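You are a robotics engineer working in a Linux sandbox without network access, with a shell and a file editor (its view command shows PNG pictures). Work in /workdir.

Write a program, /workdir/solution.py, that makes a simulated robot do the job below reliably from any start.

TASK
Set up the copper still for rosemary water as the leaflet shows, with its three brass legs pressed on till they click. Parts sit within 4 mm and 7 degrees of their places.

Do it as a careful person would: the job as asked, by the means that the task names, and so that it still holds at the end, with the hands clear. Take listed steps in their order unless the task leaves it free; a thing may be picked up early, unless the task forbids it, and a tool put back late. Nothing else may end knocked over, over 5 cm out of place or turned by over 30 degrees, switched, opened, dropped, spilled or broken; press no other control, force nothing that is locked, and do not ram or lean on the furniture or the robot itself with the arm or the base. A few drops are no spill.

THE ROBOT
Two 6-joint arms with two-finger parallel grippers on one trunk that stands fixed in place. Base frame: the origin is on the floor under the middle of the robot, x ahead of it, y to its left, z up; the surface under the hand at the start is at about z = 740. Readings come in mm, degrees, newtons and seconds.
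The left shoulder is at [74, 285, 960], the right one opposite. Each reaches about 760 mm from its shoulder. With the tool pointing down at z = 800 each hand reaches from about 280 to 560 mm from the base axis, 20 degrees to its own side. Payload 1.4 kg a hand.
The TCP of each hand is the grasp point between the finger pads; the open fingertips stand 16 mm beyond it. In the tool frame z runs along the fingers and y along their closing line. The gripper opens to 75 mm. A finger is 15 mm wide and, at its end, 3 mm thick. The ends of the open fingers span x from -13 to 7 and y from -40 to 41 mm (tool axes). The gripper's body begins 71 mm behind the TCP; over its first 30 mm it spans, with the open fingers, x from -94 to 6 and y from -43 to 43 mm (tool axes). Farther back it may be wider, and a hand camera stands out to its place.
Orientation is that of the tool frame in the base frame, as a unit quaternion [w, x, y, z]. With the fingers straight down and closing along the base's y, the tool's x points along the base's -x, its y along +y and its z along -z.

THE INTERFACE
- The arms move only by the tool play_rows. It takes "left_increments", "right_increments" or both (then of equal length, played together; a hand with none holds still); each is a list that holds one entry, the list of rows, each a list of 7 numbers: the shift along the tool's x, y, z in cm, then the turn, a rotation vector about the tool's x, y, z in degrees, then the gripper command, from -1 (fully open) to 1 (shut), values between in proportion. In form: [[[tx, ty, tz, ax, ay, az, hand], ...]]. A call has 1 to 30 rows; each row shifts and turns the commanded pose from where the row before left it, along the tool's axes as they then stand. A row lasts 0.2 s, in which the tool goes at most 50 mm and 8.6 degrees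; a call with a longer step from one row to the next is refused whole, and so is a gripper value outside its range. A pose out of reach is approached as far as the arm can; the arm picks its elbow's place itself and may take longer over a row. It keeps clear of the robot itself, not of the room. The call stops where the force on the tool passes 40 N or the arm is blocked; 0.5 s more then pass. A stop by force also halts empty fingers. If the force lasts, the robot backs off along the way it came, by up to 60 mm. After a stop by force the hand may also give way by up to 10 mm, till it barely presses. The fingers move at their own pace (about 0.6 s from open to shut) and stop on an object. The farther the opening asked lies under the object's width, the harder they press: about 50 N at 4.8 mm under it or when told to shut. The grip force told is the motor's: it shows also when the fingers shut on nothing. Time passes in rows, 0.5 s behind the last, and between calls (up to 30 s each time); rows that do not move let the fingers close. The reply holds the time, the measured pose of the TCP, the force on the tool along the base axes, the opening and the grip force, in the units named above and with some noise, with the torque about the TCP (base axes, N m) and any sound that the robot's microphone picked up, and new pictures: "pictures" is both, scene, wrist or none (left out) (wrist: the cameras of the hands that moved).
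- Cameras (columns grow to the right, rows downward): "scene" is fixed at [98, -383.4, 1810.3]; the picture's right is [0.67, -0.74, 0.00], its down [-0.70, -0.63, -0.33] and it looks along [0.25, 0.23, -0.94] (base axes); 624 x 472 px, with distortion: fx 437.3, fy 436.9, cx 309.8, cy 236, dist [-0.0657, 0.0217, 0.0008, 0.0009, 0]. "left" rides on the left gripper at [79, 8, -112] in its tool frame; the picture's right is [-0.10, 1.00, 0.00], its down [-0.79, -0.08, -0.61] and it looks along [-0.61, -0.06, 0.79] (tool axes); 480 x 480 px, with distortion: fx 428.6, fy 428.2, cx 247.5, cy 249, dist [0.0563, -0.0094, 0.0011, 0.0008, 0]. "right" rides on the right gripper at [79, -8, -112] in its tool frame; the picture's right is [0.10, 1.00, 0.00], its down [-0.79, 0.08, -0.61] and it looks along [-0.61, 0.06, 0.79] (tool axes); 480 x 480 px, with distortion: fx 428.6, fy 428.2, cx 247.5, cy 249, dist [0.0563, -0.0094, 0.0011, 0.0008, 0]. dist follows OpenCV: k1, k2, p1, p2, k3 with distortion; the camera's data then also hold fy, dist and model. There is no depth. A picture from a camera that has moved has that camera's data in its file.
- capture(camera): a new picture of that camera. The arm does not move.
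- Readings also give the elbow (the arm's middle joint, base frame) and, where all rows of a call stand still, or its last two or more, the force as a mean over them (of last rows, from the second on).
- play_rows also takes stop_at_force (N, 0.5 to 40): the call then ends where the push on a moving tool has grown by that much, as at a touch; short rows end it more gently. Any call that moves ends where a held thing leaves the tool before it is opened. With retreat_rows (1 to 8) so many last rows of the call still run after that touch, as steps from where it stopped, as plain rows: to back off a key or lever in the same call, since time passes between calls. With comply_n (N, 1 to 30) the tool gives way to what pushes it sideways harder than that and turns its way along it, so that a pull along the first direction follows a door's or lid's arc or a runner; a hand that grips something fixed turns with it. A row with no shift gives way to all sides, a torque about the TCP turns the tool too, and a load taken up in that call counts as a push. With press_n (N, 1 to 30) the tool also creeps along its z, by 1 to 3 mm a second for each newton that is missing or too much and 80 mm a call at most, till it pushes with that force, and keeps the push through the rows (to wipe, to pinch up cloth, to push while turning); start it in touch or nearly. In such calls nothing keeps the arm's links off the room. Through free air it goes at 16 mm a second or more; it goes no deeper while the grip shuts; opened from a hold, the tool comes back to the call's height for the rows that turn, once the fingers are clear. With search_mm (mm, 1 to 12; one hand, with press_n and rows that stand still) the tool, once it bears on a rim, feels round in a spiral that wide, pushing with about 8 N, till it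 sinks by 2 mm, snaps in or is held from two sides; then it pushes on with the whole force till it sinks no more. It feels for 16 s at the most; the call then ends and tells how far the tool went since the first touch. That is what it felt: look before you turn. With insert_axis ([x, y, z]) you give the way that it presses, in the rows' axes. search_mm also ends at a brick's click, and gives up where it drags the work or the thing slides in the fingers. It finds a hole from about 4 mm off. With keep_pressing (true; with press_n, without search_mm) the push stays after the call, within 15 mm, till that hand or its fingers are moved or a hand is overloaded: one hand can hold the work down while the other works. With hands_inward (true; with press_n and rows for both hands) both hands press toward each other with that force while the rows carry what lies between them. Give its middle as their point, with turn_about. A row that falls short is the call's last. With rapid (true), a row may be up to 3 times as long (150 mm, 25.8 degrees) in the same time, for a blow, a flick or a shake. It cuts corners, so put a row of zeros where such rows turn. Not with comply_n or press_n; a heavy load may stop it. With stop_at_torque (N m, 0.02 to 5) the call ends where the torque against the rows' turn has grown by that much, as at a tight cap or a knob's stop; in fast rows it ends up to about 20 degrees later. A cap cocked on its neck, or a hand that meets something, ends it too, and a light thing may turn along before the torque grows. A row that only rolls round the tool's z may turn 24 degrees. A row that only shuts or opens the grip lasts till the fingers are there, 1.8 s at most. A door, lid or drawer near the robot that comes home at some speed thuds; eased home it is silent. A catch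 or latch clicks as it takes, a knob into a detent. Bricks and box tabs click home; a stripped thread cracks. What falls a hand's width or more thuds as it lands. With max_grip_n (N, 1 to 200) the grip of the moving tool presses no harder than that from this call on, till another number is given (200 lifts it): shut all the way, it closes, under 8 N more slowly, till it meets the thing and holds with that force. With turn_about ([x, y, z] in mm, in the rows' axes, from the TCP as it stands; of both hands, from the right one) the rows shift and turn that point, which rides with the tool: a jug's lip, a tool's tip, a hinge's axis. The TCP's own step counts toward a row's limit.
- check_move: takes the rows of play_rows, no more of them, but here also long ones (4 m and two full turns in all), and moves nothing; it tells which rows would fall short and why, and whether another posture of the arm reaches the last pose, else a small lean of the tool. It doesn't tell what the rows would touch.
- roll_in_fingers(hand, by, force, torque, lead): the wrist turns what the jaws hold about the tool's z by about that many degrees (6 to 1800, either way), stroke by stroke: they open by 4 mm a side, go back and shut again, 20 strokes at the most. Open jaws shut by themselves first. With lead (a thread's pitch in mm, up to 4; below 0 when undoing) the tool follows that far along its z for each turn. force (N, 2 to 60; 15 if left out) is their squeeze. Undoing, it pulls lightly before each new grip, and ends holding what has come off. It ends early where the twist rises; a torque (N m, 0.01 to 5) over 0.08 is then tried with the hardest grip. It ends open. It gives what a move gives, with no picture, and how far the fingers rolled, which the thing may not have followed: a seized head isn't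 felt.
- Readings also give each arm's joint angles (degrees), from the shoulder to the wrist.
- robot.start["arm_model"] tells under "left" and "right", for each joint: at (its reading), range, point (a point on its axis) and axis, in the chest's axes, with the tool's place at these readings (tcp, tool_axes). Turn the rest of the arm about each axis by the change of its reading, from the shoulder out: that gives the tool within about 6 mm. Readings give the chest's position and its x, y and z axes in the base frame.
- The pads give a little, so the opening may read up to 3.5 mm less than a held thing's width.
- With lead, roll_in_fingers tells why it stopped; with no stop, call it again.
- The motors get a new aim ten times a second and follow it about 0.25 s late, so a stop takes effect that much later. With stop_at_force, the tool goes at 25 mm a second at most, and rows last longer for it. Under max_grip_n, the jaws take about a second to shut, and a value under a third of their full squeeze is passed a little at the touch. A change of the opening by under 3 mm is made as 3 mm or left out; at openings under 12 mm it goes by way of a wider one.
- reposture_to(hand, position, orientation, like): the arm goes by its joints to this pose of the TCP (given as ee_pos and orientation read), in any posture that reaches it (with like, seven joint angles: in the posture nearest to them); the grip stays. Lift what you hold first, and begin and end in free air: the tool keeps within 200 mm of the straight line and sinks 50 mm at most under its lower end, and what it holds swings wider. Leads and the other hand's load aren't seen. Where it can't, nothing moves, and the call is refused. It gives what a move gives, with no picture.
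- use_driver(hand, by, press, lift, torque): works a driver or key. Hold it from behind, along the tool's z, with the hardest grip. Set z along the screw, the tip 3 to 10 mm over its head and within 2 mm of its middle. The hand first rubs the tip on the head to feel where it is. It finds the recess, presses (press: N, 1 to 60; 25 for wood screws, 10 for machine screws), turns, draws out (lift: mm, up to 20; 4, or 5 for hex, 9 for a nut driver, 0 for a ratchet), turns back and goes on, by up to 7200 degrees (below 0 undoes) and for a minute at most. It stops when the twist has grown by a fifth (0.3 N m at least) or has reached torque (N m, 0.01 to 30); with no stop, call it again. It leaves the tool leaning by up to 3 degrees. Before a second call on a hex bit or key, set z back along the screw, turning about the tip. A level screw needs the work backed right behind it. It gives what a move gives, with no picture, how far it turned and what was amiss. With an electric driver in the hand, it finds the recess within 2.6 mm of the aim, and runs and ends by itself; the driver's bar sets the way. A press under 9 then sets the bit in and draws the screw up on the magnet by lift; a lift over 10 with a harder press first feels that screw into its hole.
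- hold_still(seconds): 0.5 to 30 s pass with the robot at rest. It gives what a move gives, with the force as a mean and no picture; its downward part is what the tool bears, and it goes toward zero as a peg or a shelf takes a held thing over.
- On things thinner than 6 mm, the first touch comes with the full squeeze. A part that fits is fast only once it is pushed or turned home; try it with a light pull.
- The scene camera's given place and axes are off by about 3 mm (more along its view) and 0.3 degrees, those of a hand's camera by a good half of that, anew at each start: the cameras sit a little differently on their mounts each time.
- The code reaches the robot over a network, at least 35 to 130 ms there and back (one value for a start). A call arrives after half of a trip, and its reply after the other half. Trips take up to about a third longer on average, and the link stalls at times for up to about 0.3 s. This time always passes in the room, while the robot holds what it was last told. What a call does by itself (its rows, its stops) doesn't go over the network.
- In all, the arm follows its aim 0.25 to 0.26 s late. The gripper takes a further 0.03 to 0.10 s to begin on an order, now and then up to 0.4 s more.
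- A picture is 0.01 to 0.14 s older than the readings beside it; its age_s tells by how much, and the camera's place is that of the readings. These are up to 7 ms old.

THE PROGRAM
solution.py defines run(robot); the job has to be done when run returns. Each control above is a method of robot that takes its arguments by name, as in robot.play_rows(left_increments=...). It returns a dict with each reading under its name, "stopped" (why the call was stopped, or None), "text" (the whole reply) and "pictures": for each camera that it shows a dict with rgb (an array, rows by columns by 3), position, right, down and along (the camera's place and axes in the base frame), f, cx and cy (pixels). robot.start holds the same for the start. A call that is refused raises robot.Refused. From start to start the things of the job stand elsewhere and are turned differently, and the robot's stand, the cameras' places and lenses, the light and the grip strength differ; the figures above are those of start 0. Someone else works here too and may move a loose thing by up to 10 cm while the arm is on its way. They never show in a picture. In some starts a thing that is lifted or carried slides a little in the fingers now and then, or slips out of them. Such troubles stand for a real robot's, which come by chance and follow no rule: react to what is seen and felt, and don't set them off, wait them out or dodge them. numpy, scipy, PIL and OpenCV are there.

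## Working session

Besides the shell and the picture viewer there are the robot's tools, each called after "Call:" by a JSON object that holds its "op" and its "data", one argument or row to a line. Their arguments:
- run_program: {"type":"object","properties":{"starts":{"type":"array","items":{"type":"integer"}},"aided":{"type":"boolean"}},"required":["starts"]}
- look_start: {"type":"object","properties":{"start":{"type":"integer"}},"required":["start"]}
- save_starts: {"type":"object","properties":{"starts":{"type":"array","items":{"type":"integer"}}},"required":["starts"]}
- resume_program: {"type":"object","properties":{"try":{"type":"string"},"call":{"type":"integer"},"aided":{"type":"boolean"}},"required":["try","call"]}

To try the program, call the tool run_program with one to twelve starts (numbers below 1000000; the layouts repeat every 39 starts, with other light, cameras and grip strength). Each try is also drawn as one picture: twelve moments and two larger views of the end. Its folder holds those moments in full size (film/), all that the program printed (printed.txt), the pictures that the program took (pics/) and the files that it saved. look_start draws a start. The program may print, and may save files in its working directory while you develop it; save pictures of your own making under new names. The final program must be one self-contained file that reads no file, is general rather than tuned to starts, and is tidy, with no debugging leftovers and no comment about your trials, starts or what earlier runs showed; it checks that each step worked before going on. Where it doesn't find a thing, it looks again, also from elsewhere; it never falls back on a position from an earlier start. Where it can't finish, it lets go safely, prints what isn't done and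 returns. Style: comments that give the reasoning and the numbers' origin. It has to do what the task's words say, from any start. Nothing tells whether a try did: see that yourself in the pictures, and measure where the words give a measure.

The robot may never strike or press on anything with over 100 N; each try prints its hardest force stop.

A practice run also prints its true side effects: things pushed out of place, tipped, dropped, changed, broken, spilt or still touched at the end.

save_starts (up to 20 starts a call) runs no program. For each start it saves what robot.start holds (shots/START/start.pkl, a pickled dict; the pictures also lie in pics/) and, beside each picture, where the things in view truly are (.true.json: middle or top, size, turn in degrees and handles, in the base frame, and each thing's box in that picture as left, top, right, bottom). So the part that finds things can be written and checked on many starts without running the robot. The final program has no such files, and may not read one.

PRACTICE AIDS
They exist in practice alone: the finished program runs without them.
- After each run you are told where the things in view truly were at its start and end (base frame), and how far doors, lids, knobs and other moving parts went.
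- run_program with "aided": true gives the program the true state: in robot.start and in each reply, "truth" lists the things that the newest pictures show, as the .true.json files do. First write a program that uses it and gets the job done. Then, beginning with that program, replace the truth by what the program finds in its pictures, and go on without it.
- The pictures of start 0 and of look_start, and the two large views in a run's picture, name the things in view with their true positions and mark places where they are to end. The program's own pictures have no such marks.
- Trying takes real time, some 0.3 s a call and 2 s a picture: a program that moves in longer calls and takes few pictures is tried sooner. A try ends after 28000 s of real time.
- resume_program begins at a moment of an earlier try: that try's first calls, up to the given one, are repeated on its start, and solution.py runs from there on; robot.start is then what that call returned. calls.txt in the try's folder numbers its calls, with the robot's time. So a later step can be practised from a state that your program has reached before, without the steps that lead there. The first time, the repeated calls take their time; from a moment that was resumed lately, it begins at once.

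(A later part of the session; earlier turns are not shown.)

```bash
cd /workdir; ls; wc -l src/*; cat exp/build.sh exp/final.sh exp/hook.py
```

```text
__pycache__
exp
geo.py
old
pics
runs
shots
solution.py
src
start0
v
   181 src/a_kin.py
   240 src/b_shape.py
   146 src/c_parts.py
   272 src/d_pic.py
   133 src/d_search.py
    75 src/e_belief.py
   257 src/f_arm.py
   232 src/g_cell.py
   155 src/h_plan.py
   246 src/i_survey.py
   436 src/j_build.py
  2373 total
#!/bin/bash
cd /workdir; cat src/*.py "$@" > solution.py; python -m py_compile solution.py && wc -l solution.py
#!/bin/bash
cd /workdir; cat src/*.py | grep -v '^ *trace_(' > solution.py; python -m py_compile solution.py && wc -l solution.py


# ---------------- development hooks (not part of the final program) ----------------
import pickle, time, traceback
np.set_printoptions(precision=2,suppress=True,linewidth=200)
CAP=2300;TCAP=12;TROUBLES=[]
LOGF=open('log.txt','w');SNAPS=[];REPLIES=[]
class Wrap:
    def __init__(s,robot):
        s._r=robot;s.start=robot.start;s.Refused=robot.Refused;s.n=0;s.last=robot.start;s.truth=[];s.note(robot.start);Wrap.me=s
    def note(s,r):
        for t in r.get('truth') or []:
            s.truth=[u for u in s.truth if not(u['name']==t['name'] and (norm(np.subtract(u['centre'],t['centre']))<20 or t['name'] not in('red seal','brass leg')))]+[t]
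    def __getattr__(s,name):
        f=getattr(s._r,name)
        def g(**k):
            s.n+=1
            if s.n>CAP or len(TROUBLES)>TCAP: raise RuntimeError('dev cap')
            r=f(**k);s.last=r;s.note(r)
            REPLIES.append(dict(n=s.n,name=name,args=k,r={a:(b if a!='pictures' else {c:{x:y for x,y in d.items() if x!='rgb'} for c,d in b.items()}) for a,b in r.items()}))
            return r
        return g
def log(*a):
    w=getattr(Wrap,'me',None)
    print('[%d %.0f]'%(w.n,w.last.get('t',0)) if w else '',*a,file=LOGF,flush=True)
_pic=Arm.picture
def _picture(self):
    p=_pic(self);C=CELL[0]
    SNAPS.append(dict(n=Wrap.me.n,side=self.side,width=self.width,mount=self.camera.local.copy(),cam=self.camera.pose.copy(),tool=self.pose.copy(),
        things=[(t.kind.name,t.pose.copy()) for t in C.things],arms=[(a.pose.copy(),a.width,a.joints.copy(),a.parent.pose.copy()) for a in C.arms],sights=[],tag=TAG[0],truth=Wrap.me.last.get('truth')))
    return p
Arm.picture=_picture;CELL=[None];TAG=['']
_init=Cell.__init__
def _cinit(self,*a): CELL[0]=self;_init(self,*a)
Cell.__init__=_cinit
_sight=Cell.sight
def _csight(self,arm,picture,thing,*a,**k):
    cov=self.belief.relation(thing,arm.camera)[1]
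    S=_sight(self,arm,picture,thing,*a,**k)
    if S.visible and SNAPS:
        SNAPS[-1]['sights'].append(dict(i=self.things.index(thing) if thing in self.things else -1,name=thing.kind.name,guess=S.guess,pose=S.pose,cov=cov,q=S.quality,uv=picture.project(apply(S.pose,S.outline.local)).astype(np.float32),found=getattr(S,'found',np.zeros(len(S.outline))).astype(np.float16)))
        log('  see',arm.side[0],thing.kind.name,'q %.2f e %.2f n %d chi %.0f'%(S.quality,getattr(S,'edge',0),len(S.outline),getattr(S,'surprise',0)),S.step.round(1))
    return S
Cell.sight=_csight
_accept=Cell.accept
def _caccept(self,arm,thing,S):
    _accept(self,arm,thing,S)
    if SNAPS and SNAPS[-1]['sights']: SNAPS[-1]['sights'][-1]['taken']=True
    if SNAPS: SNAPS[-1]['cam']=arm.camera.pose.copy();SNAPS[-1]['things']=[(t.kind.name,t.pose.copy()) for t in self.things]
Cell.accept=_caccept
def dump(): pickle.dump(dict(snaps=SNAPS,replies=REPLIES,truth=Wrap.me.truth),open('log.pkl','wb'))
NAMES={'still plinth':'plinth','copper boiler':'boiler','red seal':'seal','copper column':'column','herb basket':'herb basket','copper dome':'dome','blue bottle':'bottle','drip cone':'drip cone','cooler cradle':'cradle','copper cooler':'cooler','copper coil':'coil','arched pipe':'pipe','dial thermometer':'thermometer','brass leg':'leg','still kit board':'board'}
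KINDS={k.name:k for k in list(globals().values()) if isinstance(k,Kind)}

def trace_(*a):
    log(*[np.array(x,float) if isinstance(x,tuple) else round(float(x),2) if isinstance(x,(float,np.floating)) else x for x in a])
    if a[0] in('plan',): TAG[0]=a[1]
    if a[0] in('TROUBLE',): TROUBLES.append(1);print('  at',Wrap.me.n);isinstance(a[1],Trouble) or log(traceback.format_exc())
def report(C,what):
    T=Wrap.me.truth;out=[]
    for t in C.things:
        c=apply(t.pose,t.shape.centre*([0,0,1] if t.kind is CRADLE else 1));u=[u for u in T if NAMES.get(u['name'])==t.kind.name]
        if u:
            u=min(u,key=lambda u:norm(c-u['centre']));out.append('%s %s T%.0f/%.0f'%(t.kind.name[:5],(c-u['centre']).round(1),angle(t.pose[:3,2],Z),u.get('tilt',0)))
        else: out.append('%s at %s T%.0f'%(t.kind.name[:5],c.round(),angle(t.pose[:3,2],Z)))
    log(what,'cpu %.0f rss %d'%(time.process_time(),__import__('resource').getrusage(0).ru_maxrss//1024),len(C.things),'; '.join(out))
_survey=Surveyor.survey
def _s(self): TAG[0]='survey';_survey(self);report(self,'SURVEY')
Surveyor.survey=_s
RESUME=None
class Pk(pickle.Pickler):
    def persistent_id(s,o):
        if isinstance(o,Wrap): return 'robot'
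        if isinstance(o,Kind): return 'K'+o.name
        if isinstance(o,Shape): return 'S'+next(k.name for k in KINDS.values() if k.shape is o)
        if isinstance(o,type) and globals().get(o.__name__) is o: return 'C'+o.__name__
class Un(pickle.Unpickler):
    def persistent_load(s,i): return Wrap.me if i=='robot' else KINDS[i[1:]] if i[0]=='K' else KINDS[i[1:]].shape if i[0]=='S' else globals()[i[1:]]
_perform=Builder.perform
def _p(self,step,*a):
    if not any(x.held for x in self.arms):
        keep=[x.reply for x in self.arms]
        for x in self.arms: x.reply={k:v for k,v in x.reply.items() if k!='pictures'}
        Pk(open('state_%d.pkl'%Wrap.me.n,'wb')).dump(self)
        for x,k in zip(self.arms,keep): x.reply=k
    return _perform(self,step,*a)
Builder.perform=_p
DROPS=[]
_travel=Cell.travel
def _t(self,arm,goal):
    if arm.held and arm.held.kind.name in DROPS:
        DROPS.remove(arm.held.kind.name);q=self.route(arm,goal)[0]
        arm.swing_to(arm.joints+(q-arm.joints)*RNG[0].uniform(0.2,0.7),32)
        log('INJECT',arm.held.kind.name,arm.held.middle);print('drop',arm.held.kind.name,arm.held.middle.round())
        arm.grip(min(75,arm.width+12));arm.send(inverse(arm.aim)[None].repeat(3,0));arm.grip(0,20)
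        raise Trouble('injected')
    return _travel(self,arm,goal)
Cell.travel=_t;RNG=[None];INJECT=0
def run(robot):
    RNG[0]=np.random.default_rng(int(np.asarray(robot.start['pictures']['scene']['rgb'],np.int64).sum()))
    DROPS.extend(RNG[0].permutation(['leg','leg','leg','seal','pipe','pipe','drip cone','drip cone','herb basket','thermometer','thermometer','coil','coil','cooler','cradle','boiler','dome','bottle','column'])[:INJECT])
    robot=Wrap(robot)
    if RESUME:
        C=CELL[0]=Un(open('/workdir/runs/%s/state_%d.pkl'%RESUME,'rb')).load();robot.n=RESUME[1]
    else: C=Builder(robot)
    try: C.build();C.finish();print('undone:',[s.name for s in C.undone()])
    except Exception as e:
        log(traceback.format_exc());print('FAILED',TAG[0],repr(e))
    finally: report(C,'END');dump()
```

```bash
cd /workdir; cat src/j_build.py
```

```text
# ----------------------------------------------------------------------------------------------
# Handling: taking a part up and putting it down.
# ----------------------------------------------------------------------------------------------
class Lost(Trouble):
    def __init__(self, *things):
        super().__init__(f"the {things[0].kind.name} is not where it was", doubtful=things)


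class Handler(Surveyor):
    def approach(self, arm, thing, grasp, turn):
        """Look at a thing from well away, since someone may have moved it, then from the grasp's start.

        Gives the tool's pose for the grasp, in the thing's frame."""
        def costs():
            efforts = self.effort(arm, thing.pose @ tools, grasp.loose, 30, (thing,))
            return np.where(grasp.fits[:, turn], efforts + grasp.SKEW_COSTS, np.inf)

        def look(*things):
            picture = arm.picture()
            found.update(self.look(arm, *things, picture=picture))
            views.insert(0, View(picture, arm.camera.pose, self.in_view(arm, (thing,))))

        self.park(self.other(arm))
        tools, found, views = grasp.tools[:, turn], {}, []
        ready = arm.solve(backed(thing.pose @ tools[costs().argmin()]))
        self.visit(arm, self.viewpoint(arm, thing.middle, (240, 290), (35, 50, 65, 80), without=(thing,),
                                       wish=lambda sight, q: norm(q - ready) / 25))
        near = [other for other in self.loose() if norm(other.middle - thing.middle) < 150]
        look(self.plinth, *near)
        if doubtful := [other for other in near if found.get(other) is False and other not in self.vouched]:
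            raise Lost(*doubtful)
        if not np.isfinite(costs().min()):
            raise Trouble(f"the {thing.kind.name} lies otherwise than it seemed")
        tool = tools[costs().argmin()]
        way = arm.solve(np.stack([backed(thing.pose @ tool, back) for back in (0, 20, STANDOFF)]))
        arm.grip(self.widest(arm, way, grasp, (thing,)))
        self.travel(arm, way[-1])
        look(thing)
        if self.reconsider(thing, views):
            raise Trouble(f"the {thing.kind.name} lies otherwise than it seemed")
        if not found.get(thing):
            raise Lost(thing)
        return tool

    def reach(self, arm, thing, tool):
        """Bring the open fingers round a thing, to within 2 mm (3 at the last); they have 4 to 8 a side."""
        lead = np.zeros(3)      # joints that hardly turn on the way in stay a little off
        for attempt in range(4):
            arm.glide(shifted(backed(thing.pose @ tool, 25), lead))
            arm.glide(shifted(thing.pose @ tool, lead), 4)
            if self.look(arm, thing).get(thing) is False:
                raise Lost(thing)
            miss = (thing.pose @ tool - arm.pose)[:3, 3]
            trace_("reach", miss)
            if norm(miss) < 2 + 0.4 * attempt:
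                return
            lead += 0.5 * miss
        raise Trouble(f"the fingers do not get round the {thing.kind.name}", mistaken=[thing])

    def fetch(self, arm, thing, grasp, turn, rise):
        """Grasp a thing and lift it by `rise`."""
        tool = self.approach(arm, thing, grasp, turn)
        try:
            self.reach(arm, thing, tool)
            arm.grip(0, thing.kind.squeeze)
            if not -4.5 < arm.width - grasp.width < 3:      # the pads give by up to 3.5 mm
                raise Trouble(f"the fingers shut to {arm.width:.0f} mm on the {thing.kind.name}", mistaken=[thing])
        except Trouble:
            arm.grip(max(arm.opening, grasp.loose))
            arm.glide(backed(arm.pose))
            raise
        # The pads have centred what they hold between them, and set its axis along their faces.
        middle, local = apply(TURNS[turn], [0, grasp.offset, grasp.middle]), inv(arm.pose) @ thing.pose
        R = swing(local[:3, 2], local[:3, 2] * [1, 0, 1]) @ local[:3, :3]
        thing.home = thing.pose
        thing.reset(arm, pose(R, apply(local, middle) * [1, 0, 1] - R @ middle), [1.2, 0.7, 1.2, 2, 3, 2],
                    pose(R.T, middle))
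        arm.load(thing, grasp)
        arm.glide(shifted(arm.pose, rise * Z), 4)
        arm.check_hold()
        self.look(arm, thing)

    def release(self, arm, bearers):
        """Let go, back off along the fingers, and see that the thing has stayed."""
        thing = arm.held
        arm.grip(self.widest(arm, np.array([arm.joints, arm.solve(backed(arm.pose))]), arm.grasp, (thing,)))
        arm.load(None)
        thing.attach(bearers[-1] if bearers else self.board)
        thing.doubt([1, 1, 1, 2, 2, thing.kind.folds / 2])
        arm.glide(backed(arm.pose), 4)
        if not self.look(arm, *bearers, thing).get(thing) and self.confirm([thing]):
            raise Lost(thing)

    def set_down(self, arm, spot):
        thing = arm.held
        self.travel(arm, arm.solve(shifted(spot, 30 * Z) @ inv(thing.local)))
        arm.check_hold()
        self.look(arm, thing)
        arm.glide(shifted(spot, -2 * Z) @ inv(thing.local), 3, False)
        self.release(arm, [])

    def put_aside(self, arm):
        """Put the held part back where it was, or on a free spot."""
        thing = arm.held
        spots = np.concatenate([spot @ TURNS for spot in self.spots(thing)] + [thing.home[None]])
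        costs = self.effort(arm, spots @ inv(thing.local), arm.grasp.loose, 30, (thing,))
        if not np.isfinite(costs.min()):
            raise NoWay(f"there is no room for the {thing.kind.name}")
        self.set_down(arm, spots[costs.argmin()])

    def sweep(self, thing):
        """Push a part that no grasp gets round into the open, with the tips of the shut fingers."""
        for arm, start, end in self.sweeps(thing):
            self.park(self.other(arm))
            arm.grip(0, 10)
            start, end = inv(thing.pose) @ start, inv(thing.pose) @ end
            if self.visit(arm, [arm.solve(backed(thing.pose @ start))]):
                self.look(arm, thing)
                try:
                    arm.glide(thing.pose @ start, 4)
                    arm.glide(thing.pose @ end, 3, False)
                finally:
                    arm.glide(backed(arm.pose))
                return


# ----------------------------------------------------------------------------------------------
# Seating a held part. The force that is read is mostly the joints' friction, so it cannot be felt
# for: its way down is rehearsed under both cameras, and its height then tells whether it went in.
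# ----------------------------------------------------------------------------------------------
class Fitting:
    def __init__(self, cell, arm, step):
        self.cell, self.arm, self.step, self.thing = cell, arm, step, arm.held
        self.bearers, self.eyes, self.misses = cell.bearers(step), [arm], collections.Counter()
        self.aside, self.lead, self.free = np.zeros(3), np.zeros(3), UPRIGHT
        folds = self.thing.kind.folds
        turns = TURNS[::len(TURNS) // folds if folds else 1]
        costs = cell.effort(arm, cell.seat(step) @ turns @ inv(self.thing.local), arm.grasp.loose, step.rise,
                            (self.thing,))
        if not np.isfinite(costs.min()):
            raise NoWay(f"the {step.name} cannot be seated as it is held")
        self.turn = turns[costs.argmin()]

    def at(self, height, lead=0):
        """The part's pose so far over its seat."""
        return shifted(self.cell.seat(self.step) @ self.turn, height * Z + self.aside + lead)

    def tool(self, height):
        return self.at(height) @ inv(self.thing.local)

    @property
    def height(self):
        return self.cell.off_seat(self.thing, self.step)[1]

    def watch(self, *eyes):
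        self.arm.check_hold()
        for eye in eyes or self.eyes:
            for thing, found in self.cell.look(eye, *self.bearers, self.thing).items():
                self.misses[thing] = 0 if found else self.misses[thing] + 1
        if gone := [thing for thing, count in self.misses.items() if count >= 4]:
            raise Lost(*gone)

    def present(self):
        """Hold the part over its seat, and let the other hand see both from low down, from two new sides."""
        cell, arm, helper = self.cell, self.arm, self.cell.other(self.arm)
        cell.travel(arm, arm.solve(self.tool(self.step.rise + 12)))
        arm.plumb(self.at(self.step.rise), UPRIGHT)
        self.watch()
        target = self.at(self.step.rise - 12)[:3, 3]
        sides = [unit((arm.camera.pose[:3, 3] - target)[:2])]
        with cell.avoiding(arm.body(arm.solve(self.tool(0))) + arm.body(arm.solve(backed(self.tool(0))))):
            for _ in range(2):
                helper.grip(Arm.OPEN)
                if cell.visit(helper, cell.viewpoint(
                        helper, target, (200, 250, 310, 380), (12, 22, 34, 48), without=(self.thing, *self.bearers),
                        wish=lambda sight, q: 2 * np.sum((sight[:, :2] @ np.array(sides).T) ** 2, 1) + 2 * sight[:, 2])):
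                    sides.append(unit((helper.camera.pose[:3, 3] - target)[:2]))
                    self.eyes = [arm, helper]
                    self.watch(helper)

    def lift(self):
        self.arm.plumb(self.at(self.step.rise), UPRIGHT, 5, False)
        self.watch()

    def rehearse(self, first):
        """Come down to 3 mm over the mouth until that ends true, then go up to come the same way again."""
        arm, hover = self.arm, self.step.depth + 3
        for rehearsal in range(4):
            if arm.fit(arm.joints, self.at(hover), UPRIGHT)[1] > 0.6:
                arm.plumb(self.at(self.step.rise), UPRIGHT, 5)
                arm.trim(self.at(hover))
            arm.plumb(self.at(hover + 15), UPRIGHT, 5)
            # A joint that would hardly turn on the way down would only jerk: it stays too.
            turning = abs(arm.fit(arm.joints, self.at(0), UPRIGHT)[0] - arm.joints)[UPRIGHT]
            self.free = [j for j, change in zip(UPRIGHT, turning) if change > 0.8 or change > turning.min()]
            learning = first and not rehearsal
            arm.plumb(self.at(hover, self.lead), self.free, learn=learning)
            if self.height > hover + 8:     # it has caught on a rim
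                self.lift()
                continue
            # What the joints still trail goes into the next aim; half of it, where their lags just took it in.
            miss = (self.at(hover) - self.thing.pose)[:3, 3]
            outward = direction(heading(self.at(0)[:3, 3] - arm.parent.pose[:3, 3]))
            self.lead += (0.4 if learning else 0.8) * (outward * (outward @ miss) + miss * Z)
            self.lead[2] = np.clip(self.lead[2], -5, 0)
            self.watch()
            sideways = arm.fit(arm.joints, self.at(hover), UPRIGHT)[1]
            trace_("hover", self.step.name, miss, outward @ miss, sideways, self.cell.off_seat(self.thing, self.step), self.free)
            if sideways < 0.7 + 0.15 * rehearsal and abs(outward @ miss) < 1.5:
                arm.plumb(self.at(hover + 15), self.free, 5)
                return True
        return False

    def lower(self):
        """First only into the mouth: should it stand on the rim, the push (0.5 N a mm) stays light."""
        for height in (self.step.depth - 8, -2) if self.step.depth > 8 else (-2,):
            self.arm.plumb(self.at(height, self.lead), self.free, learn=False)
            trace_("down", height, (self.thing.pose - self.at(0))[:3, 3], self.cell.off_seat(self.thing, self.step), self.arm.force)
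            for deeper in (1.5, 3):
                if self.height < max(height, 0) + 3:
                    break
                # The joints' friction keeps a chamfer from guiding the part: lead it to the middle.
                self.watch()
                miss = (self.at(0) - self.thing.pose)[:3, 3] * [1, 1, 0]
                self.arm.plumb(self.at(height + self.lead[2] - deeper, 0.5 * miss), [0] + UPRIGHT, 2, False)
                trace_("down", height, (self.thing.pose - self.at(0))[:3, 3], self.cell.off_seat(self.thing, self.step), self.arm.force)
            if self.height > max(height, 0) + 3.5:
                return

    def press(self):
        """Push a leg down, harder each time, until it is heard to click; that takes about 15 N."""
        for force in (19, 23, 27):
            if not self.arm.clicks:
                with contextlib.suppress(Trouble):
                    self.arm.push(-force * Z)
                trace_("press", force, self.arm.clicks)
        return self.arm.clicks > 0

    def make(self):
        if self.step.clicks and self.cell.sits(self.thing, self.step) and self.press():
            return
        self.present()
        for attempt in range(6):
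            # After two misses, try round about: some holes are out of sight.
            self.aside = 0.5 * np.sqrt(max(attempt - 1, 0)) * direction(self.cell.random.uniform(0, 360))
            if not self.rehearse(attempt == 0):
                continue
            self.lower()
            self.watch()
            _, height, tilt = self.cell.off_seat(self.thing, self.step)
            trace_("seen", (self.thing.pose - self.at(0))[:3, 3], self.cell.off_seat(self.thing, self.step))
            if (height < self.step.depth - 3 and self.press()) if self.step.clicks else (height < 2.5 and tilt < 5):
                return
            for bearer in self.bearers[1:]:     # the touch may have shifted it within its play
                bearer.doubt([0.3, 0.3, 0, 0.2, 0.2, 0])
            self.lift()
        raise Trouble(f"the {self.step.name} does not go in")


# ----------------------------------------------------------------------------------------------
# The job
# ----------------------------------------------------------------------------------------------
# A pose that has no solution (out of reach, or a fit without data) ends a try like any trouble.
SETBACKS = (Trouble, ValueError)


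class Builder(Handler):
    TRIES = 12          # for each step; a regrasp or a search takes one too

    def bearers(self, step):
        """What is worth sighting to know a seat: the plinth, then what rests on it."""
        return list(dict.fromkeys([self.plinth] + [self.placed[name] for name, _, _ in step.mates]))

    def seat(self, step):
        """The upright pose that brings the part's points nearest to their mates."""
        there = np.array([apply(self.placed[name].pose, point) for name, point, _ in step.mates])
        own = np.array([point for _, _, point in step.mates], float)
        a, b = ((points - points.mean(0)) @ [1, 1j, 0] for points in (own, there))
        R = about(Z, np.angle(np.vdot(a, b), deg=True))
        return pose(R, there.mean(0) - R @ own.mean(0))

    def off_seat(self, thing, step):
        """How far (mm) a thing is beside and above its seat, and how far (degrees) it is tilted."""
        shift = thing.pose[:3, 3] - self.seat(step)[:3, 3]
        return norm(shift[:2]), shift[2], angle(thing.pose[:3, 2], Z)

    def sits(self, thing, step):
        """At this height it can only be in its fit, which leaves it a millimetre; the rest is the sight's error."""
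        beside, height, tilt = self.off_seat(thing, step)
        return beside < 5 and abs(height) < 3 and tilt < 6

    def tick_off(self, thing, step):
        """The part sits. What lies under it is built in now, and is never to be pulled at again."""
        upright = pose(swing(thing.pose[:3, 2], Z) @ thing.pose[:3, :3], self.seat(step)[:3, 3])
        thing.attach(self.bearers(step)[-1])
        if step.clicks:
            thing.reset(self.plinth, inv(self.plinth.pose) @ upright, [0.2, 0.2, 0.2, 0.3, 0.3, 0])
        thing.expect(upright, [0.6, 0.6, 1, 0.6, 0.6, 999])
        for other in self.placed.values():
            if other.kind.grips and np.all(abs(apply(inv(thing.pose), other.middle)[:2]) < thing.shape.high[:2]):
                other.fast = True
        self.placed[step.name] = thing

    def pick(self, step, loose, shunned):
        """Take up the handiest of the step's loose parts. Gives the arm, and a spot if it needs another grasp."""
        if not loose:
            self.locate([step.kind], self.plinth.middle)
            raise Trouble(f"the {step.name} was missing")
        plans = []
        for thing in loose:
            with contextlib.suppress(NoWay):
                cost, *plan = self.plan(thing, self.seat(step), step.rise, shunned)
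                plans.append((cost + self.off_seat(thing, step)[0] / 100, thing, *plan))
        if not plans:
            self.sweep(loose[0])
            raise Trouble(f"no hand can bring the {step.name} to its place", mistaken=loose[:1])
        _, thing, arm, grasp, turn, spot = min(plans, key=lambda plan: plan[0])
        shunned.append((arm, grasp))
        trace_("plan", step.name, _, arm.side, grasp.pitch, grasp.width, turn, spot is not None, thing.middle)
        # What stands at the seat has to come out of it; but a leg there may be fast, and is only pressed.
        rise = 30 if self.off_seat(thing, step)[0] > 30 else step.rise * (not self.sits(thing, step))
        self.fetch(arm, thing, grasp, turn, rise)
        return arm, spot

    def place(self, arm, step):
        """Seat the held part, let go of it, and see that it sits."""
        thing = arm.held
        try:
            Fitting(self, arm, step).make()
        except Trouble as trouble:
            beside, height, _ = self.off_seat(thing, step)
            if beside < 20 and height < step.rise - 5 and arm.width > Arm.EMPTY:
                arm.glide(shifted(arm.pose, (step.rise - height) * Z), 4)
            arm.failures += 1
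            if isinstance(trouble, NoWay):      # another grasp will do better
                self.put_aside(arm)
            elif arm.failures > 2 and arm.width > Arm.EMPTY:        # it may even be held the wrong way round
                self.put_aside(arm)
                trouble.mistaken.append(thing)
            raise
        if step.clicks:     # it is one piece with the plinth now, whatever happens next
            thing.fast, self.placed[step.name] = True, thing
        self.release(arm, self.bearers(step))
        trace_("released", step.name, self.off_seat(thing, step))
        if not (thing.fast or self.sits(thing, step)):
            raise Lost(thing)
        self.tick_off(thing, step)

    def perform(self, step, shunned):
        """Bring a step's part nearer to its seat, from whatever state the last try has left."""
        loose = [thing for thing in self.loose() if thing.kind is step.kind]
        for thing in loose:
            if thing.parent not in self.arms and self.sits(thing, step) and not step.clicks:
                return self.tick_off(thing, step)
        holding = [(arm, None) for arm in self.arms if arm.held]
        arm, spot = holding[0] if holding else self.pick(step, loose, shunned)
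        if spot is not None:
            self.set_down(arm, spot)
        elif arm.held.kind is step.kind:
            self.place(arm, step)
        else:
            self.put_aside(arm)

    def recover(self, step, doubtful, lost):
        """Find out how things stand after a trouble."""
        for arm in self.arms:
            if thing := arm.held:
                arm.stay(6)         # the fingers need a second to shut on nothing
                if arm.width > Arm.EMPTY:
                    if thing in doubtful:
                        doubtful.remove(thing)
                        thing.doubt([8, 8, 8, 15, 15, 5 * thing.kind.folds], pose(p=arm.grasp.middle * Z))
                    continue
                arm.load(None)
                arm.grip(arm.width + 20)
                # It has dropped: into its seat if it was over that, else anywhere, and may have hit others.
                doubtful += [other for other in self.things
                             if other.kind.grips and norm((other.middle - thing.middle)[:2]) < 150]
                if thing.kind is step.kind and self.off_seat(thing, step)[0] < 15:
                    thing.reset(None, self.seat(step), [3, 3, 2, 4, 4, thing.kind.folds])
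                else:
                    thing.attach(self.board)
                    lost.append(thing)
        self.things = [thing for thing in self.things if thing not in lost]
        doubtful = [thing for thing in dict.fromkeys(doubtful) if thing in self.things]
        # A placed part that is in doubt counts as loose, until it is seen to sit.
        self.placed = {name: thing for name, thing in self.placed.items()
                       if thing.fast or thing is self.plinth or thing not in doubtful}
        for thing in self.confirm(doubtful):
            if thing is self.plinth:
                self.follow_plinth()
            else:
                self.things.remove(thing)
                lost.append(thing)
        self.vouched = doubtful
        if lost and not any(arm.held for arm in self.arms):
            self.locate([thing.kind for thing in lost], lost[0].middle)

    def undone(self):
        return [step for step in STEPS if step.name not in self.placed]

    def build(self):
        """The steps in order; after any trouble, see how things stand and go on from there."""
        shunned, tries = {step: [] for step in STEPS}, collections.Counter()
        while self.undone() and tries[step := self.undone()[0]] < self.TRIES:
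            tries[step] += 1
            try:
                if not self.surveyed:
                    self.survey()
                self.perform(step, shunned[step])
            except SETBACKS as setback:
                print(f"{step.name}: {setback}")
                trace_("TROUBLE", setback)
                trouble = setback if isinstance(setback, Trouble) else Trouble(setback)
                with contextlib.suppress(*SETBACKS):
                    self.recover(step, trouble.doubtful, trouble.mistaken)

    def finish(self):
        """Put down whatever is still held, and take the hands away."""
        for arm in self.arms:
            with contextlib.suppress(*SETBACKS):
                if arm.held:
                    self.put_aside(arm)
        for arm in self.arms:
            with contextlib.suppress(*SETBACKS):
                self.park(arm)


def run(robot):
    builder = Builder(robot)
    builder.build()
    builder.finish()
    undone = ", ".join(step.name for step in builder.undone())
    print(f"Not in place: {undone}." if undone else "The still is set up.")
```

```bash
cd /workdir; cat src/a_kin.py src/b_shape.py
```

```text
"""Sets up the copper still as its leaflet shows.

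The arms are soft and read their pose some millimetres and degrees wrong, while the fits leave about
one millimetre. So everything is done by sight: a model of each part is fitted to its edges in the hand
cameras' pictures, and one filter keeps the parts' poses together with the arms' own errors.

1. Find the plinth, calibrate both arms on it, then find the board and the sixteen parts.
2. For each step of the leaflet choose a hand and a grasp, look again and fetch the part, and lower it
   into its seat while the other hand watches from the side. A leg is pressed until it clicks.
3. A step counts only when its part is seen to sit. What was moved or has dropped is searched for anew.
"""
import collections
import contextlib
import functools
import itertools

import cv2
import numpy as np
from scipy.linalg import block_diag
from scipy.sparse.csgraph import dijkstra
from scipy.spatial import ConvexHull, cKDTree
from scipy.spatial.transform import Rotation

# ----------------------------------------------------------------------------------------------
# Poses are 4x4 matrices (mm) and angles are degrees. A "step" is a shift and a rotation vector
# in a pose's own axes, as in the robot's rows.
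# ----------------------------------------------------------------------------------------------
X, Y, Z = np.eye(3)
RAD = np.pi / 180
DOWN = np.diag([-1.0, 1, -1])       # the tool with its fingers down, closing along the base's y


def norm(v):
    return np.sqrt(np.sum(np.square(v), -1))


def unit(v):
    return v / np.maximum(norm(v), 1e-9)[..., None]


def angle(a, b):
    return np.degrees(np.arccos(np.clip(np.sum(unit(a) * unit(b), -1), -1, 1)))


def skew(v):
    return np.array([[0, -v[2], v[1]], [v[2], 0, -v[0]], [-v[1], v[0], 0]])


def rot(vector):
    return Rotation.from_rotvec(vector, degrees=True).as_matrix()


def about(axis, degrees):
    a, K = np.asarray(degrees, float)[..., None, None] * RAD, skew(axis)
    return np.eye(3) + np.sin(a) * K + (1 - np.cos(a)) * (K @ K)


def swing(a, b):
    """The shortest turn that takes direction a to direction b."""
    axis = np.cross(a, b)
    if norm(axis) < 1e-9:
        axis = np.cross(a, X if abs(unit(a)[0]) < 0.9 else Y)
    return rot(unit(axis) * angle(a, b))


def pose(R=np.eye(3), p=(0, 0, 0)):
    R, p = np.asarray(R, float), np.asarray(p, float)
    T = np.zeros(np.broadcast_shapes(R.shape[:-2], p.shape[:-1]) + (4, 4))
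    T[..., :3, :3], T[..., :3, 3], T[..., 3, 3] = R, p, 1
    return T


def inv(T):
    R = np.swapaxes(T[..., :3, :3], -1, -2)
    return pose(R, -(R @ T[..., :3, 3:])[..., 0])


def apply(T, points):
    return np.asarray(points, float) @ np.swapaxes(T[..., :3, :3], -1, -2) + (
        T[:3, 3] if T.ndim == 2 else T[..., None, :3, 3])


def shifted(T, by):
    return pose(T[..., :3, :3], T[..., :3, 3] + by)


def stepped(T, step):
    return T @ pose(rot(step[..., 3:]), step[..., :3])


def gap(A, B):
    """The step that takes A to B."""
    T = inv(A) @ B
    return np.concatenate([T[..., :3, 3], Rotation.from_matrix(T[..., :3, :3]).as_rotvec(degrees=True)], -1)


def adjoint(T):
    """Turns a small step of T into the same motion as a step of the frame that T is given in."""
    R = T[:3, :3]
    return np.block([[R, skew(T[:3, 3]) @ R * RAD], [np.zeros((3, 3)), R]])


def heading(v):
    return np.degrees(np.arctan2(v[..., 1], v[..., 0]))


def direction(azimuth, elevation=0.0):
    a, e = np.broadcast_arrays(np.multiply(azimuth, RAD), np.multiply(elevation, RAD))
    return np.stack([np.cos(a) * np.cos(e), np.sin(a) * np.cos(e), np.sin(e)], -1)


def grid(*axes):
    """All combinations of the values, one flat array for each axis."""
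    return [a.ravel() for a in np.meshgrid(*axes, indexing="ij")]


# ----------------------------------------------------------------------------------------------
# The arm, from its shoulder. These figures are robot.start["arm_model"] turned to the readings
# HOME. The two arms are alike but for the sense of joints 1, 5 and 6; the code counts as the
# right arm does, and leaves out the idle third entry of the readings.
# ----------------------------------------------------------------------------------------------
HOME = np.array([0.0, 0, 90, 90, 90, 0])
POINTS = np.array([[0.0, 0, 0], [20, 0, 0], [20, 0, 264], [265, 0, 324], [265, 0, 250], [265, 0, 250]])
AXES = np.array([Z, Y, Y, Y, -X, -Z])
TCP_HOME = pose(DOWN, [221, 0, 83.7])
SHOULDER = {"left": pose(p=[60, 300, 960]), "right": pose(p=[60, -300, 960])}
LOW = np.array([-140.0, -88, 2, -88, 2, -118])
HIGH = np.array([140.0, 118, 175, 88, 178, 118])


def forward(q):
    """The tool's pose at joint angles q, and each joint's point and axis."""
    T, points, axes = pose(p=np.zeros(q.shape[:-1] + (3,))), [], []
    for j in range(6):
        points.append(T[..., :3, :3] @ POINTS[j] + T[..., :3, 3])
        axes.append(T[..., :3, :3] @ AXES[j])
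        R = about(AXES[j], q[..., j] - HOME[j])
        T = T @ pose(R, POINTS[j] - R @ POINTS[j])
    return T @ TCP_HOME, np.stack(points, -2), np.stack(axes, -2)


def twists(q):
    """Column j is the step of the shoulder's frame that moves the tool as a degree of joint j does."""
    _, points, axes = forward(q)
    return np.c_[np.cross(points, axes) * RAD, axes].T


def inverse(T):
    """Joint angles (elbow up) for tool poses T; nan where out of reach.

    Joints 2 to 4 are parallel and the axes of 5 and 6 meet, so that point lies in the upright
    plane through the shoulder, which gives joint 1; the rest is a triangle in that plane."""
    R = T[..., :3, :3]
    wrist = T[..., :3, 3] + R @ (DOWN @ (POINTS[5] - TCP_HOME[:3, 3]))
    q1 = np.arctan2(wrist[..., 1], wrist[..., 0])
    out = direction(q1 / RAD)
    lateral = np.einsum("...i,...ij->...j", np.cross(Z, out), R)
    q5 = np.arccos(np.clip(lateral[..., 2], -1, 1))
    q6 = np.arctan2(lateral[..., 0], lateral[..., 1])
    pitch = np.arctan2(-np.sum(R[..., 2] * out, -1), -R[..., 2, 2])
    drop, upper, fore = POINTS[3, 2] - POINTS[4, 2], POINTS[2, 2], POINTS[3] - POINTS[2]
    r = np.sum(wrist * out, -1) + drop * np.sin(pitch) - POINTS[1, 0]
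    z = wrist[..., 2] + drop * np.cos(pitch)
    cosine = (r * r + z * z - upper ** 2 - fore @ fore) / (2 * upper * norm(fore))
    bend = np.arccos(np.where(abs(cosine) <= 1, cosine, np.nan))
    q2 = np.arctan2(r, z) - np.arctan2(norm(fore) * np.sin(bend), upper + norm(fore) * np.cos(bend))
    q3 = bend + np.arctan2(fore[2], fore[0])
    q = np.degrees(np.stack([q1, q2, q3, pitch + np.pi - q2 - q3, q5, q6], -1))
    return (q + 180) % 360 - 180


def gravity_torques(q):
    """N m about each joint, for masses (kg) guessed from the links' sizes; only the trend matters."""
    T, points, axes = forward(q)
    torques = np.zeros(q.shape)
    for mass, at, last in ((1.5, points[..., 1:3, :].mean(-2), 1), (1.0, points[..., 2:4, :].mean(-2), 2),
                           (0.5, points[..., 3, :], 2), (0.4, points[..., 4, :], 3),
                           (0.9, points[..., 4, :] + 70 * T[..., :3, 2], 5)):
        moment = np.cross(at[..., None, :] - points, -Z) * mass * 9.81e-3
        torques += np.sum(moment * axes, -1) * (np.arange(6) <= last)
    return torques


# ----------------------------------------------------------------------------------------------
# Shapes: turned pieces and convex blocks. They give the edges seen from a point (to be matched
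# with a picture), what a ray hits (to tell what is hidden) and distances (to keep clear).
# ----------------------------------------------------------------------------------------------
MAT, TABLE, WOOD, COPPER, BRASS, RED, BLUE, STEEL, BLACK, WHITE, HERB, MIRROR, OTHER = range(13)


class Lathe:
    """A profile of (radius, height[, material]) corners turned about the z axis of `at`.

    It runs outward along the foot, up the outside and inward over the top. A material holds
    from its corner on. A plain piece shows no edge but its silhouette; `trust` weighs its edges."""

    def __init__(self, *corners, at=np.eye(4), plain=False, trust=1.0):
        self.at, self.plain, self.trust = at, plain, trust
        self.rz = np.array([c[:2] for c in corners], float)
        materials = [corners[0][2]]
        for corner in corners[1:-1]:
            materials.append(corner[2] if len(corner) > 2 else materials[-1])
        self.material = np.array(materials)


def rod(start, end, radius, material):
    along = np.subtract(end, start)
    return Lathe((0, 0, material), (radius, 0), (radius, norm(along)), (0, norm(along)),
                 at=pose(swing(Z, along), start), plain=True)


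class Hull:
    def __init__(self, corners, material):
        self.corners, self.material = np.array(corners, float), material
        self.planes = np.unique(ConvexHull(self.corners).equations.round(6), axis=0)


class Box(Hull):
    """With a `rounding` (the radius of its edges) a box shows its silhouette as edges."""

    def __init__(self, low, high, material=OTHER, rounding=0.0):
        self.low, self.high, self.rounding = np.array(low, float), np.array(high, float), rounding
        super().__init__(list(itertools.product(*zip(self.low + rounding / 4, self.high - rounding / 4))), material)


class Shape:
    SPACING = 1.5       # mm between edge samples: about 4 px at the fingers

    def __init__(self, *pieces):
        self.hulls = [p for p in pieces if isinstance(p, Hull)]
        # Blocks alone get a speck of a turned piece at one corner, so that no array is empty.
        self.lathes = [p for p in pieces if isinstance(p, Lathe)] or [
            rod(self.hulls[0].corners[0], self.hulls[0].corners[0] + Z, 1, OTHER)]
        strips = [(p.at[:3, 3], p.at[:3, 2], p.rz[i], p.rz[i + 1], p.material[i], p.trust)
                  for p in self.lathes for i in range(len(p.material))]
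        self.origin, self.axis, self.start, self.end, self.material, strip_trust = map(np.array, zip(*strips))
        self.length = norm(self.end - self.start)
        self.normal = unit(self.end - self.start)[:, ::-1] * [1, -1]
        rows = [row for piece in self.lathes for row in self._circles(piece)]
        rows += [row for box in self.hulls if getattr(box, "rounding", 0) for row in self._box_edges(box)]
        self.points, self.tangents, self.face_a, self.face_b, self.sharp, self.rounding, trust = map(
            np.concatenate, zip(*rows))
        counts = (self.length / self.SPACING).round().astype(int) * (self.normal[:, 0] > 0.05)
        self.limb_strip = np.repeat(np.arange(len(counts)), counts)
        self.limb_share = np.concatenate([(np.arange(n) + 0.5) / max(n, 1) for n in counts])
        self.trust = np.r_[trust, np.tile(strip_trust[self.limb_strip], 2)]
        self.corners = np.concatenate([self.points] + [hull.corners for hull in self.hulls])
        self.low, self.high = self.corners.min(0), self.corners.max(0)
        self.centre = (self.low + self.high) / 2
        self.radius = norm(self.corners - self.centre).max() + 1

    def skin(self):
        """A few points spread evenly over the surface, each the farthest from those before it."""
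        points = self.edges(self.centre + [1e4, 0, 0])[0]
        chosen, far = [], norm(points - self.centre)
        for _ in range(48):
            chosen.append(points[far.argmax()])
            far = np.minimum(far, norm(points - chosen[-1]))
        return np.array(chosen)

    def _circles(self, piece):
        """Points on the circle of each corner, with the faces that meet there."""
        normals = unit(np.diff(piece.rz, axis=0))[:, ::-1] * [1, -1]
        closed = np.allclose(piece.rz[0], piece.rz[-1])
        for i, (r, z) in enumerate(piece.rz[:-1] if closed else piece.rz):
            if r < 0.5:
                continue
            a, b = (i - 1, i) if closed else (max(i - 1, 0), min(i, len(normals) - 1))
            sharp = not piece.plain and (
                a == b or normals[a] @ normals[b] < 0.85 or piece.material[a] != piece.material[b])
            turn = np.linspace(0, 360, max(16, int(2 * np.pi * r / self.SPACING)), endpoint=False)
            out, up = direction(turn) @ piece.at[:3, :3].T, piece.at[:3, 2]
            yield (piece.at[:3, 3] + r * out + z * up, np.cross(up, out), normals[a, 0] * out + normals[a, 1] * up,
                   normals[b, 0] * out + normals[b, 1] * up, np.full(len(out), sharp), np.zeros(len(out)),
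                   np.full(len(out), piece.trust))

    def _box_edges(self, box):
        ends = np.array([box.low + box.rounding, box.high - box.rounding])
        for (k, i, j), a, b in itertools.product(((0, 1, 2), (1, 2, 0), (2, 0, 1)), (0, 1), (0, 1)):
            count = int((box.high - box.low)[k] / 3 / self.SPACING + 0.25)
            points, ones = np.zeros((count, 3)), np.ones((count, 1))
            points[:, k] = np.linspace(*ends[:, k], count + 2)[1:-1]
            points[:, i], points[:, j] = ends[a, i], ends[b, j]
            yield (points, ones * np.eye(3)[k], ones * (2 * a - 1) * np.eye(3)[i], ones * (2 * b - 1) * np.eye(3)[j],
                   np.full(count, False), np.full(count, box.rounding), np.ones(count))

    def edges(self, eye):
        """Points, tangents and whether each is an edge as seen from `eye` (nothing hidden yet)."""
        sight = eye - self.points
        front_a, front_b = np.sum(self.face_a * sight, 1) > 0, np.sum(self.face_b * sight, 1) > 0
        rim = unit(np.cross(self.tangents, sight))
        rim *= (self.rounding * np.sign(np.sum(rim * (self.face_a + self.face_b), 1)))[:, None]
        points, tangents = [self.points + rim], [self.tangents]
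        active = [(front_a != front_b) | self.sharp & front_a]
        # A cone's silhouette is the pair of its lines along which the normal is square to the sight.
        i = self.limb_strip
        axis, (nr, nz), run = self.axis[i], self.normal[i].T, (self.end - self.start)[i]
        r, z = (self.start[i] + self.limb_share[:, None] * run).T
        height = np.sum((eye - self.origin[i]) * axis, 1)
        toward = eye - self.origin[i] - height[:, None] * axis
        cosine = (r - nz * (height - z) / nr) / np.maximum(norm(toward), 1e-6)
        sine = np.sqrt(np.clip(1 - cosine ** 2, 0, 1))
        for sign in (-1, 1):
            out = cosine[:, None] * unit(toward) + sign * sine[:, None] * np.cross(axis, unit(toward))
            points.append(self.origin[i] + r[:, None] * out + z[:, None] * axis)
            tangents.append(unit(run[:, :1] * out + run[:, 1:] * axis))
            active.append(sine > 0)
        return np.concatenate(points), np.concatenate(tangents), np.concatenate(active)

    def hit(self, eye, rays):
        """Distance to, and material of, the first surface along each unit ray from `eye`."""
        distance, material = np.full(len(rays), np.inf), np.full(len(rays), OTHER)
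        offset = self.centre - eye
        near = np.flatnonzero(offset @ offset - np.maximum(rays @ offset, 0) ** 2 < self.radius ** 2)
        if not len(near):
            return distance, material
        rays = rays[near]
        with np.errstate(all="ignore"):
            # On a strip nr * r = k - nz * z; squared, this is a quadratic along the ray.
            (nr, nz), e = self.normal.T, eye - self.origin
            ez, dz = np.sum(e * self.axis, 1), rays @ self.axis.T
            dd, ed, ee = 1 - dz * dz, rays @ e.T - ez * dz, np.sum(e * e, 1) - ez * ez
            k = np.sum(self.normal * self.start, 1) - nz * ez
            a, b, c = nr * nr * dd - (nz * dz) ** 2, nr * nr * ed + k * nz * dz, nr * nr * ee - k * k
            t = (-b - np.sign(nr) * np.sqrt(np.where(nr == 0, 0, b * b - a * c))) / a
            r, z = np.sqrt(ee + t * (2 * ed + t * dd)) - self.start[:, 0], ez + t * dz - self.start[:, 1]
            along = z * nr - r * nz
            t = np.where((t > 0) & (along >= 0) & (along <= self.length) & (abs(r * nr + z * nz) < 0.02), t, np.inf)
            best, kind = t.min(1), self.material[t.argmin(1)]
            for hull in self.hulls:
                slope = hull.planes[:, :3] @ rays.T
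                t = -(hull.planes @ np.r_[eye, 1])[:, None] / slope
                enter, leave = np.where(slope < 0, t, -np.inf).max(0), np.where(slope >= 0, t, np.inf).min(0)
                first = (enter < leave) & (enter > 0) & (enter < best)
                best, kind = np.where(first, enter, best), np.where(first, hull.material, kind)
        distance[near], material[near] = best, kind
        return distance, material

    def distance(self, points, reach):
        """How far each point lies outside (negative: inside); `reach` stands for anything farther."""
        result = np.full(len(points), float(reach))
        near = np.flatnonzero(np.all((points > self.low - reach) & (points < self.high + reach), 1))
        if not len(near):
            return result
        p = points[near]
        z = p @ self.axis.T - np.sum(self.origin * self.axis, 1)
        square = np.sum(p * p, 1)[:, None] - 2 * p @ self.origin.T + np.sum(self.origin ** 2, 1)
        r, z = np.sqrt(np.maximum(square - z * z, 0)) - self.start[:, 0], z - self.start[:, 1]
        (nr, nz), rows = self.normal.T, np.arange(len(p))
        along, out = z * nr - r * nz, r * nr + z * nz
        beyond = along - np.clip(along, 0, self.length)
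        nearest = (out * out + 1.01 * beyond * beyond).argmin(1)
        out, beyond = out[rows, nearest], beyond[rows, nearest]
        best = np.hypot(out, beyond) * np.where(out < -abs(beyond), -1, 1)
        for hull in self.hulls:
            best = np.minimum(best, (hull.planes[:, :3] @ p.T + hull.planes[:, 3:]).max(0))
        result[near] = np.minimum(best, reach)
        return result


def trace(scene, rays):
    """Distance, material and index of the first of the (shape, pose) along each ray from the origin."""
    distance, material, index = np.full(len(rays), np.inf), np.full(len(rays), OTHER), np.full(len(rays), -1)
    for k, (shape, T) in enumerate(scene):
        d, m = shape.hit(-T[:3, 3] @ T[:3, :3], rays @ T[:3, :3])
        first = d < distance
        distance[first], material[first], index[first] = d[first], m[first], k
    return distance, material, index


def distance_to(scene, points, reach):
    flat, best = points.reshape(-1, 3), np.full(points.size // 3, float(reach))
    low, high = flat.min(0), flat.max(0)
    for shape, T in scene:
        centre = apply(T, shape.centre)
        if norm(centre - np.clip(centre, low, high)) < shape.radius + reach:
            best = np.minimum(best, shape.distance((flat - T[:3, 3]) @ T[:3, :3], reach))
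    return best.reshape(points.shape[:-1])


# The hand in the tool's frame, after the task's figures and triangulation in the cameras' pictures.
# Sections of a finger: z, x of its back edge, x of its front edge, thickness.
FINGER = np.array([[15, -5, 5.5, 2.6], [10, -12, 6, 3.3], [-7, -26, 6.5, 6.2], [-20, -37, 7, 10.6],
                   [-45, -60, 7, 21], [-62, -94, 7, 26]])


@functools.lru_cache(maxsize=None)
def hand_shape(opening):
    """Fingers and the plate that they run on come first: they are what the hand's camera sees."""
    half = opening / 2
    fingers = [Hull([(x, sign * (half + y), z) for z, back, front, thick in FINGER[i:i + 2]
                     for x in (back, front) for y in (0, thick)], BLACK)
               for sign in (-1, 1) for i in range(len(FINGER) - 1)]
    wide = max(45, half + 26)
    return Shape(*fingers, Box((-94, -wide, -88), (7, wide, -61), BLACK), Box((-98, -15, -115), (-70, 15, -88), BLACK),
                 Box((64, -22, -134), (102, 22, -98), BLACK), rod((-44, 0, -200), (-44, 0, -88), 30, BLACK),
                 rod((-20, 0, -118), (70, 0, -118), 9, BLACK))


@functools.lru_cache(maxsize=None)
def hand_balls(opening):
    """Rows of x, y, z, radius that fill the hand, the finer the nearer the fingertips."""
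    balls = []
    for z in (13.7, 10, 5, -1, -8, -17, -28, -41, -54):
        back, front, thick = (np.interp(-z, -FINGER[:, 0], FINGER[:, k]) for k in (1, 2, 3))
        for x in np.linspace(back + thick / 2, front - thick / 2, 3 if z > 10 else 4):
            balls += [(x, sign * (opening + thick) / 2, z, thick / 2) for sign in (-1, 1)]
    wide = max(45, opening / 2 + 26) - 13
    balls += [(x, y, -74, 15) for x in np.linspace(-81, -6, 4) for y in np.linspace(-wide, wide, 5)]
    balls += [(-44, 0, z, 33) for z in (-110, -140, -170)] + [(-84, 0, -102, 18)]
    balls += [(x, 0, -118, 12) for x in (0, 20, 40, 60)] + [(83, y, -116, 21) for y in (-7, 7)]
    return np.array(balls)


def link_balls(points, axes):
    """Balls along upper arm, forearm and wrist, and on the motor of joint 5, which sticks out."""
    centres = [points[..., j, :] * (1 - t) + points[..., j + 1, :] * t
               for j, shares in ((1, (0.5, 0.75, 1)), (2, (0.2, 0.4, 0.6, 0.8, 1)), (3, (0.5,))) for t in shares]
    centres.append(points[..., 4, :] - 58 * axes[..., 4, :])
    return np.stack(centres, -2), np.array([45, 45, 55, 55, 50, 45, 42, 42, 38, 40])
```

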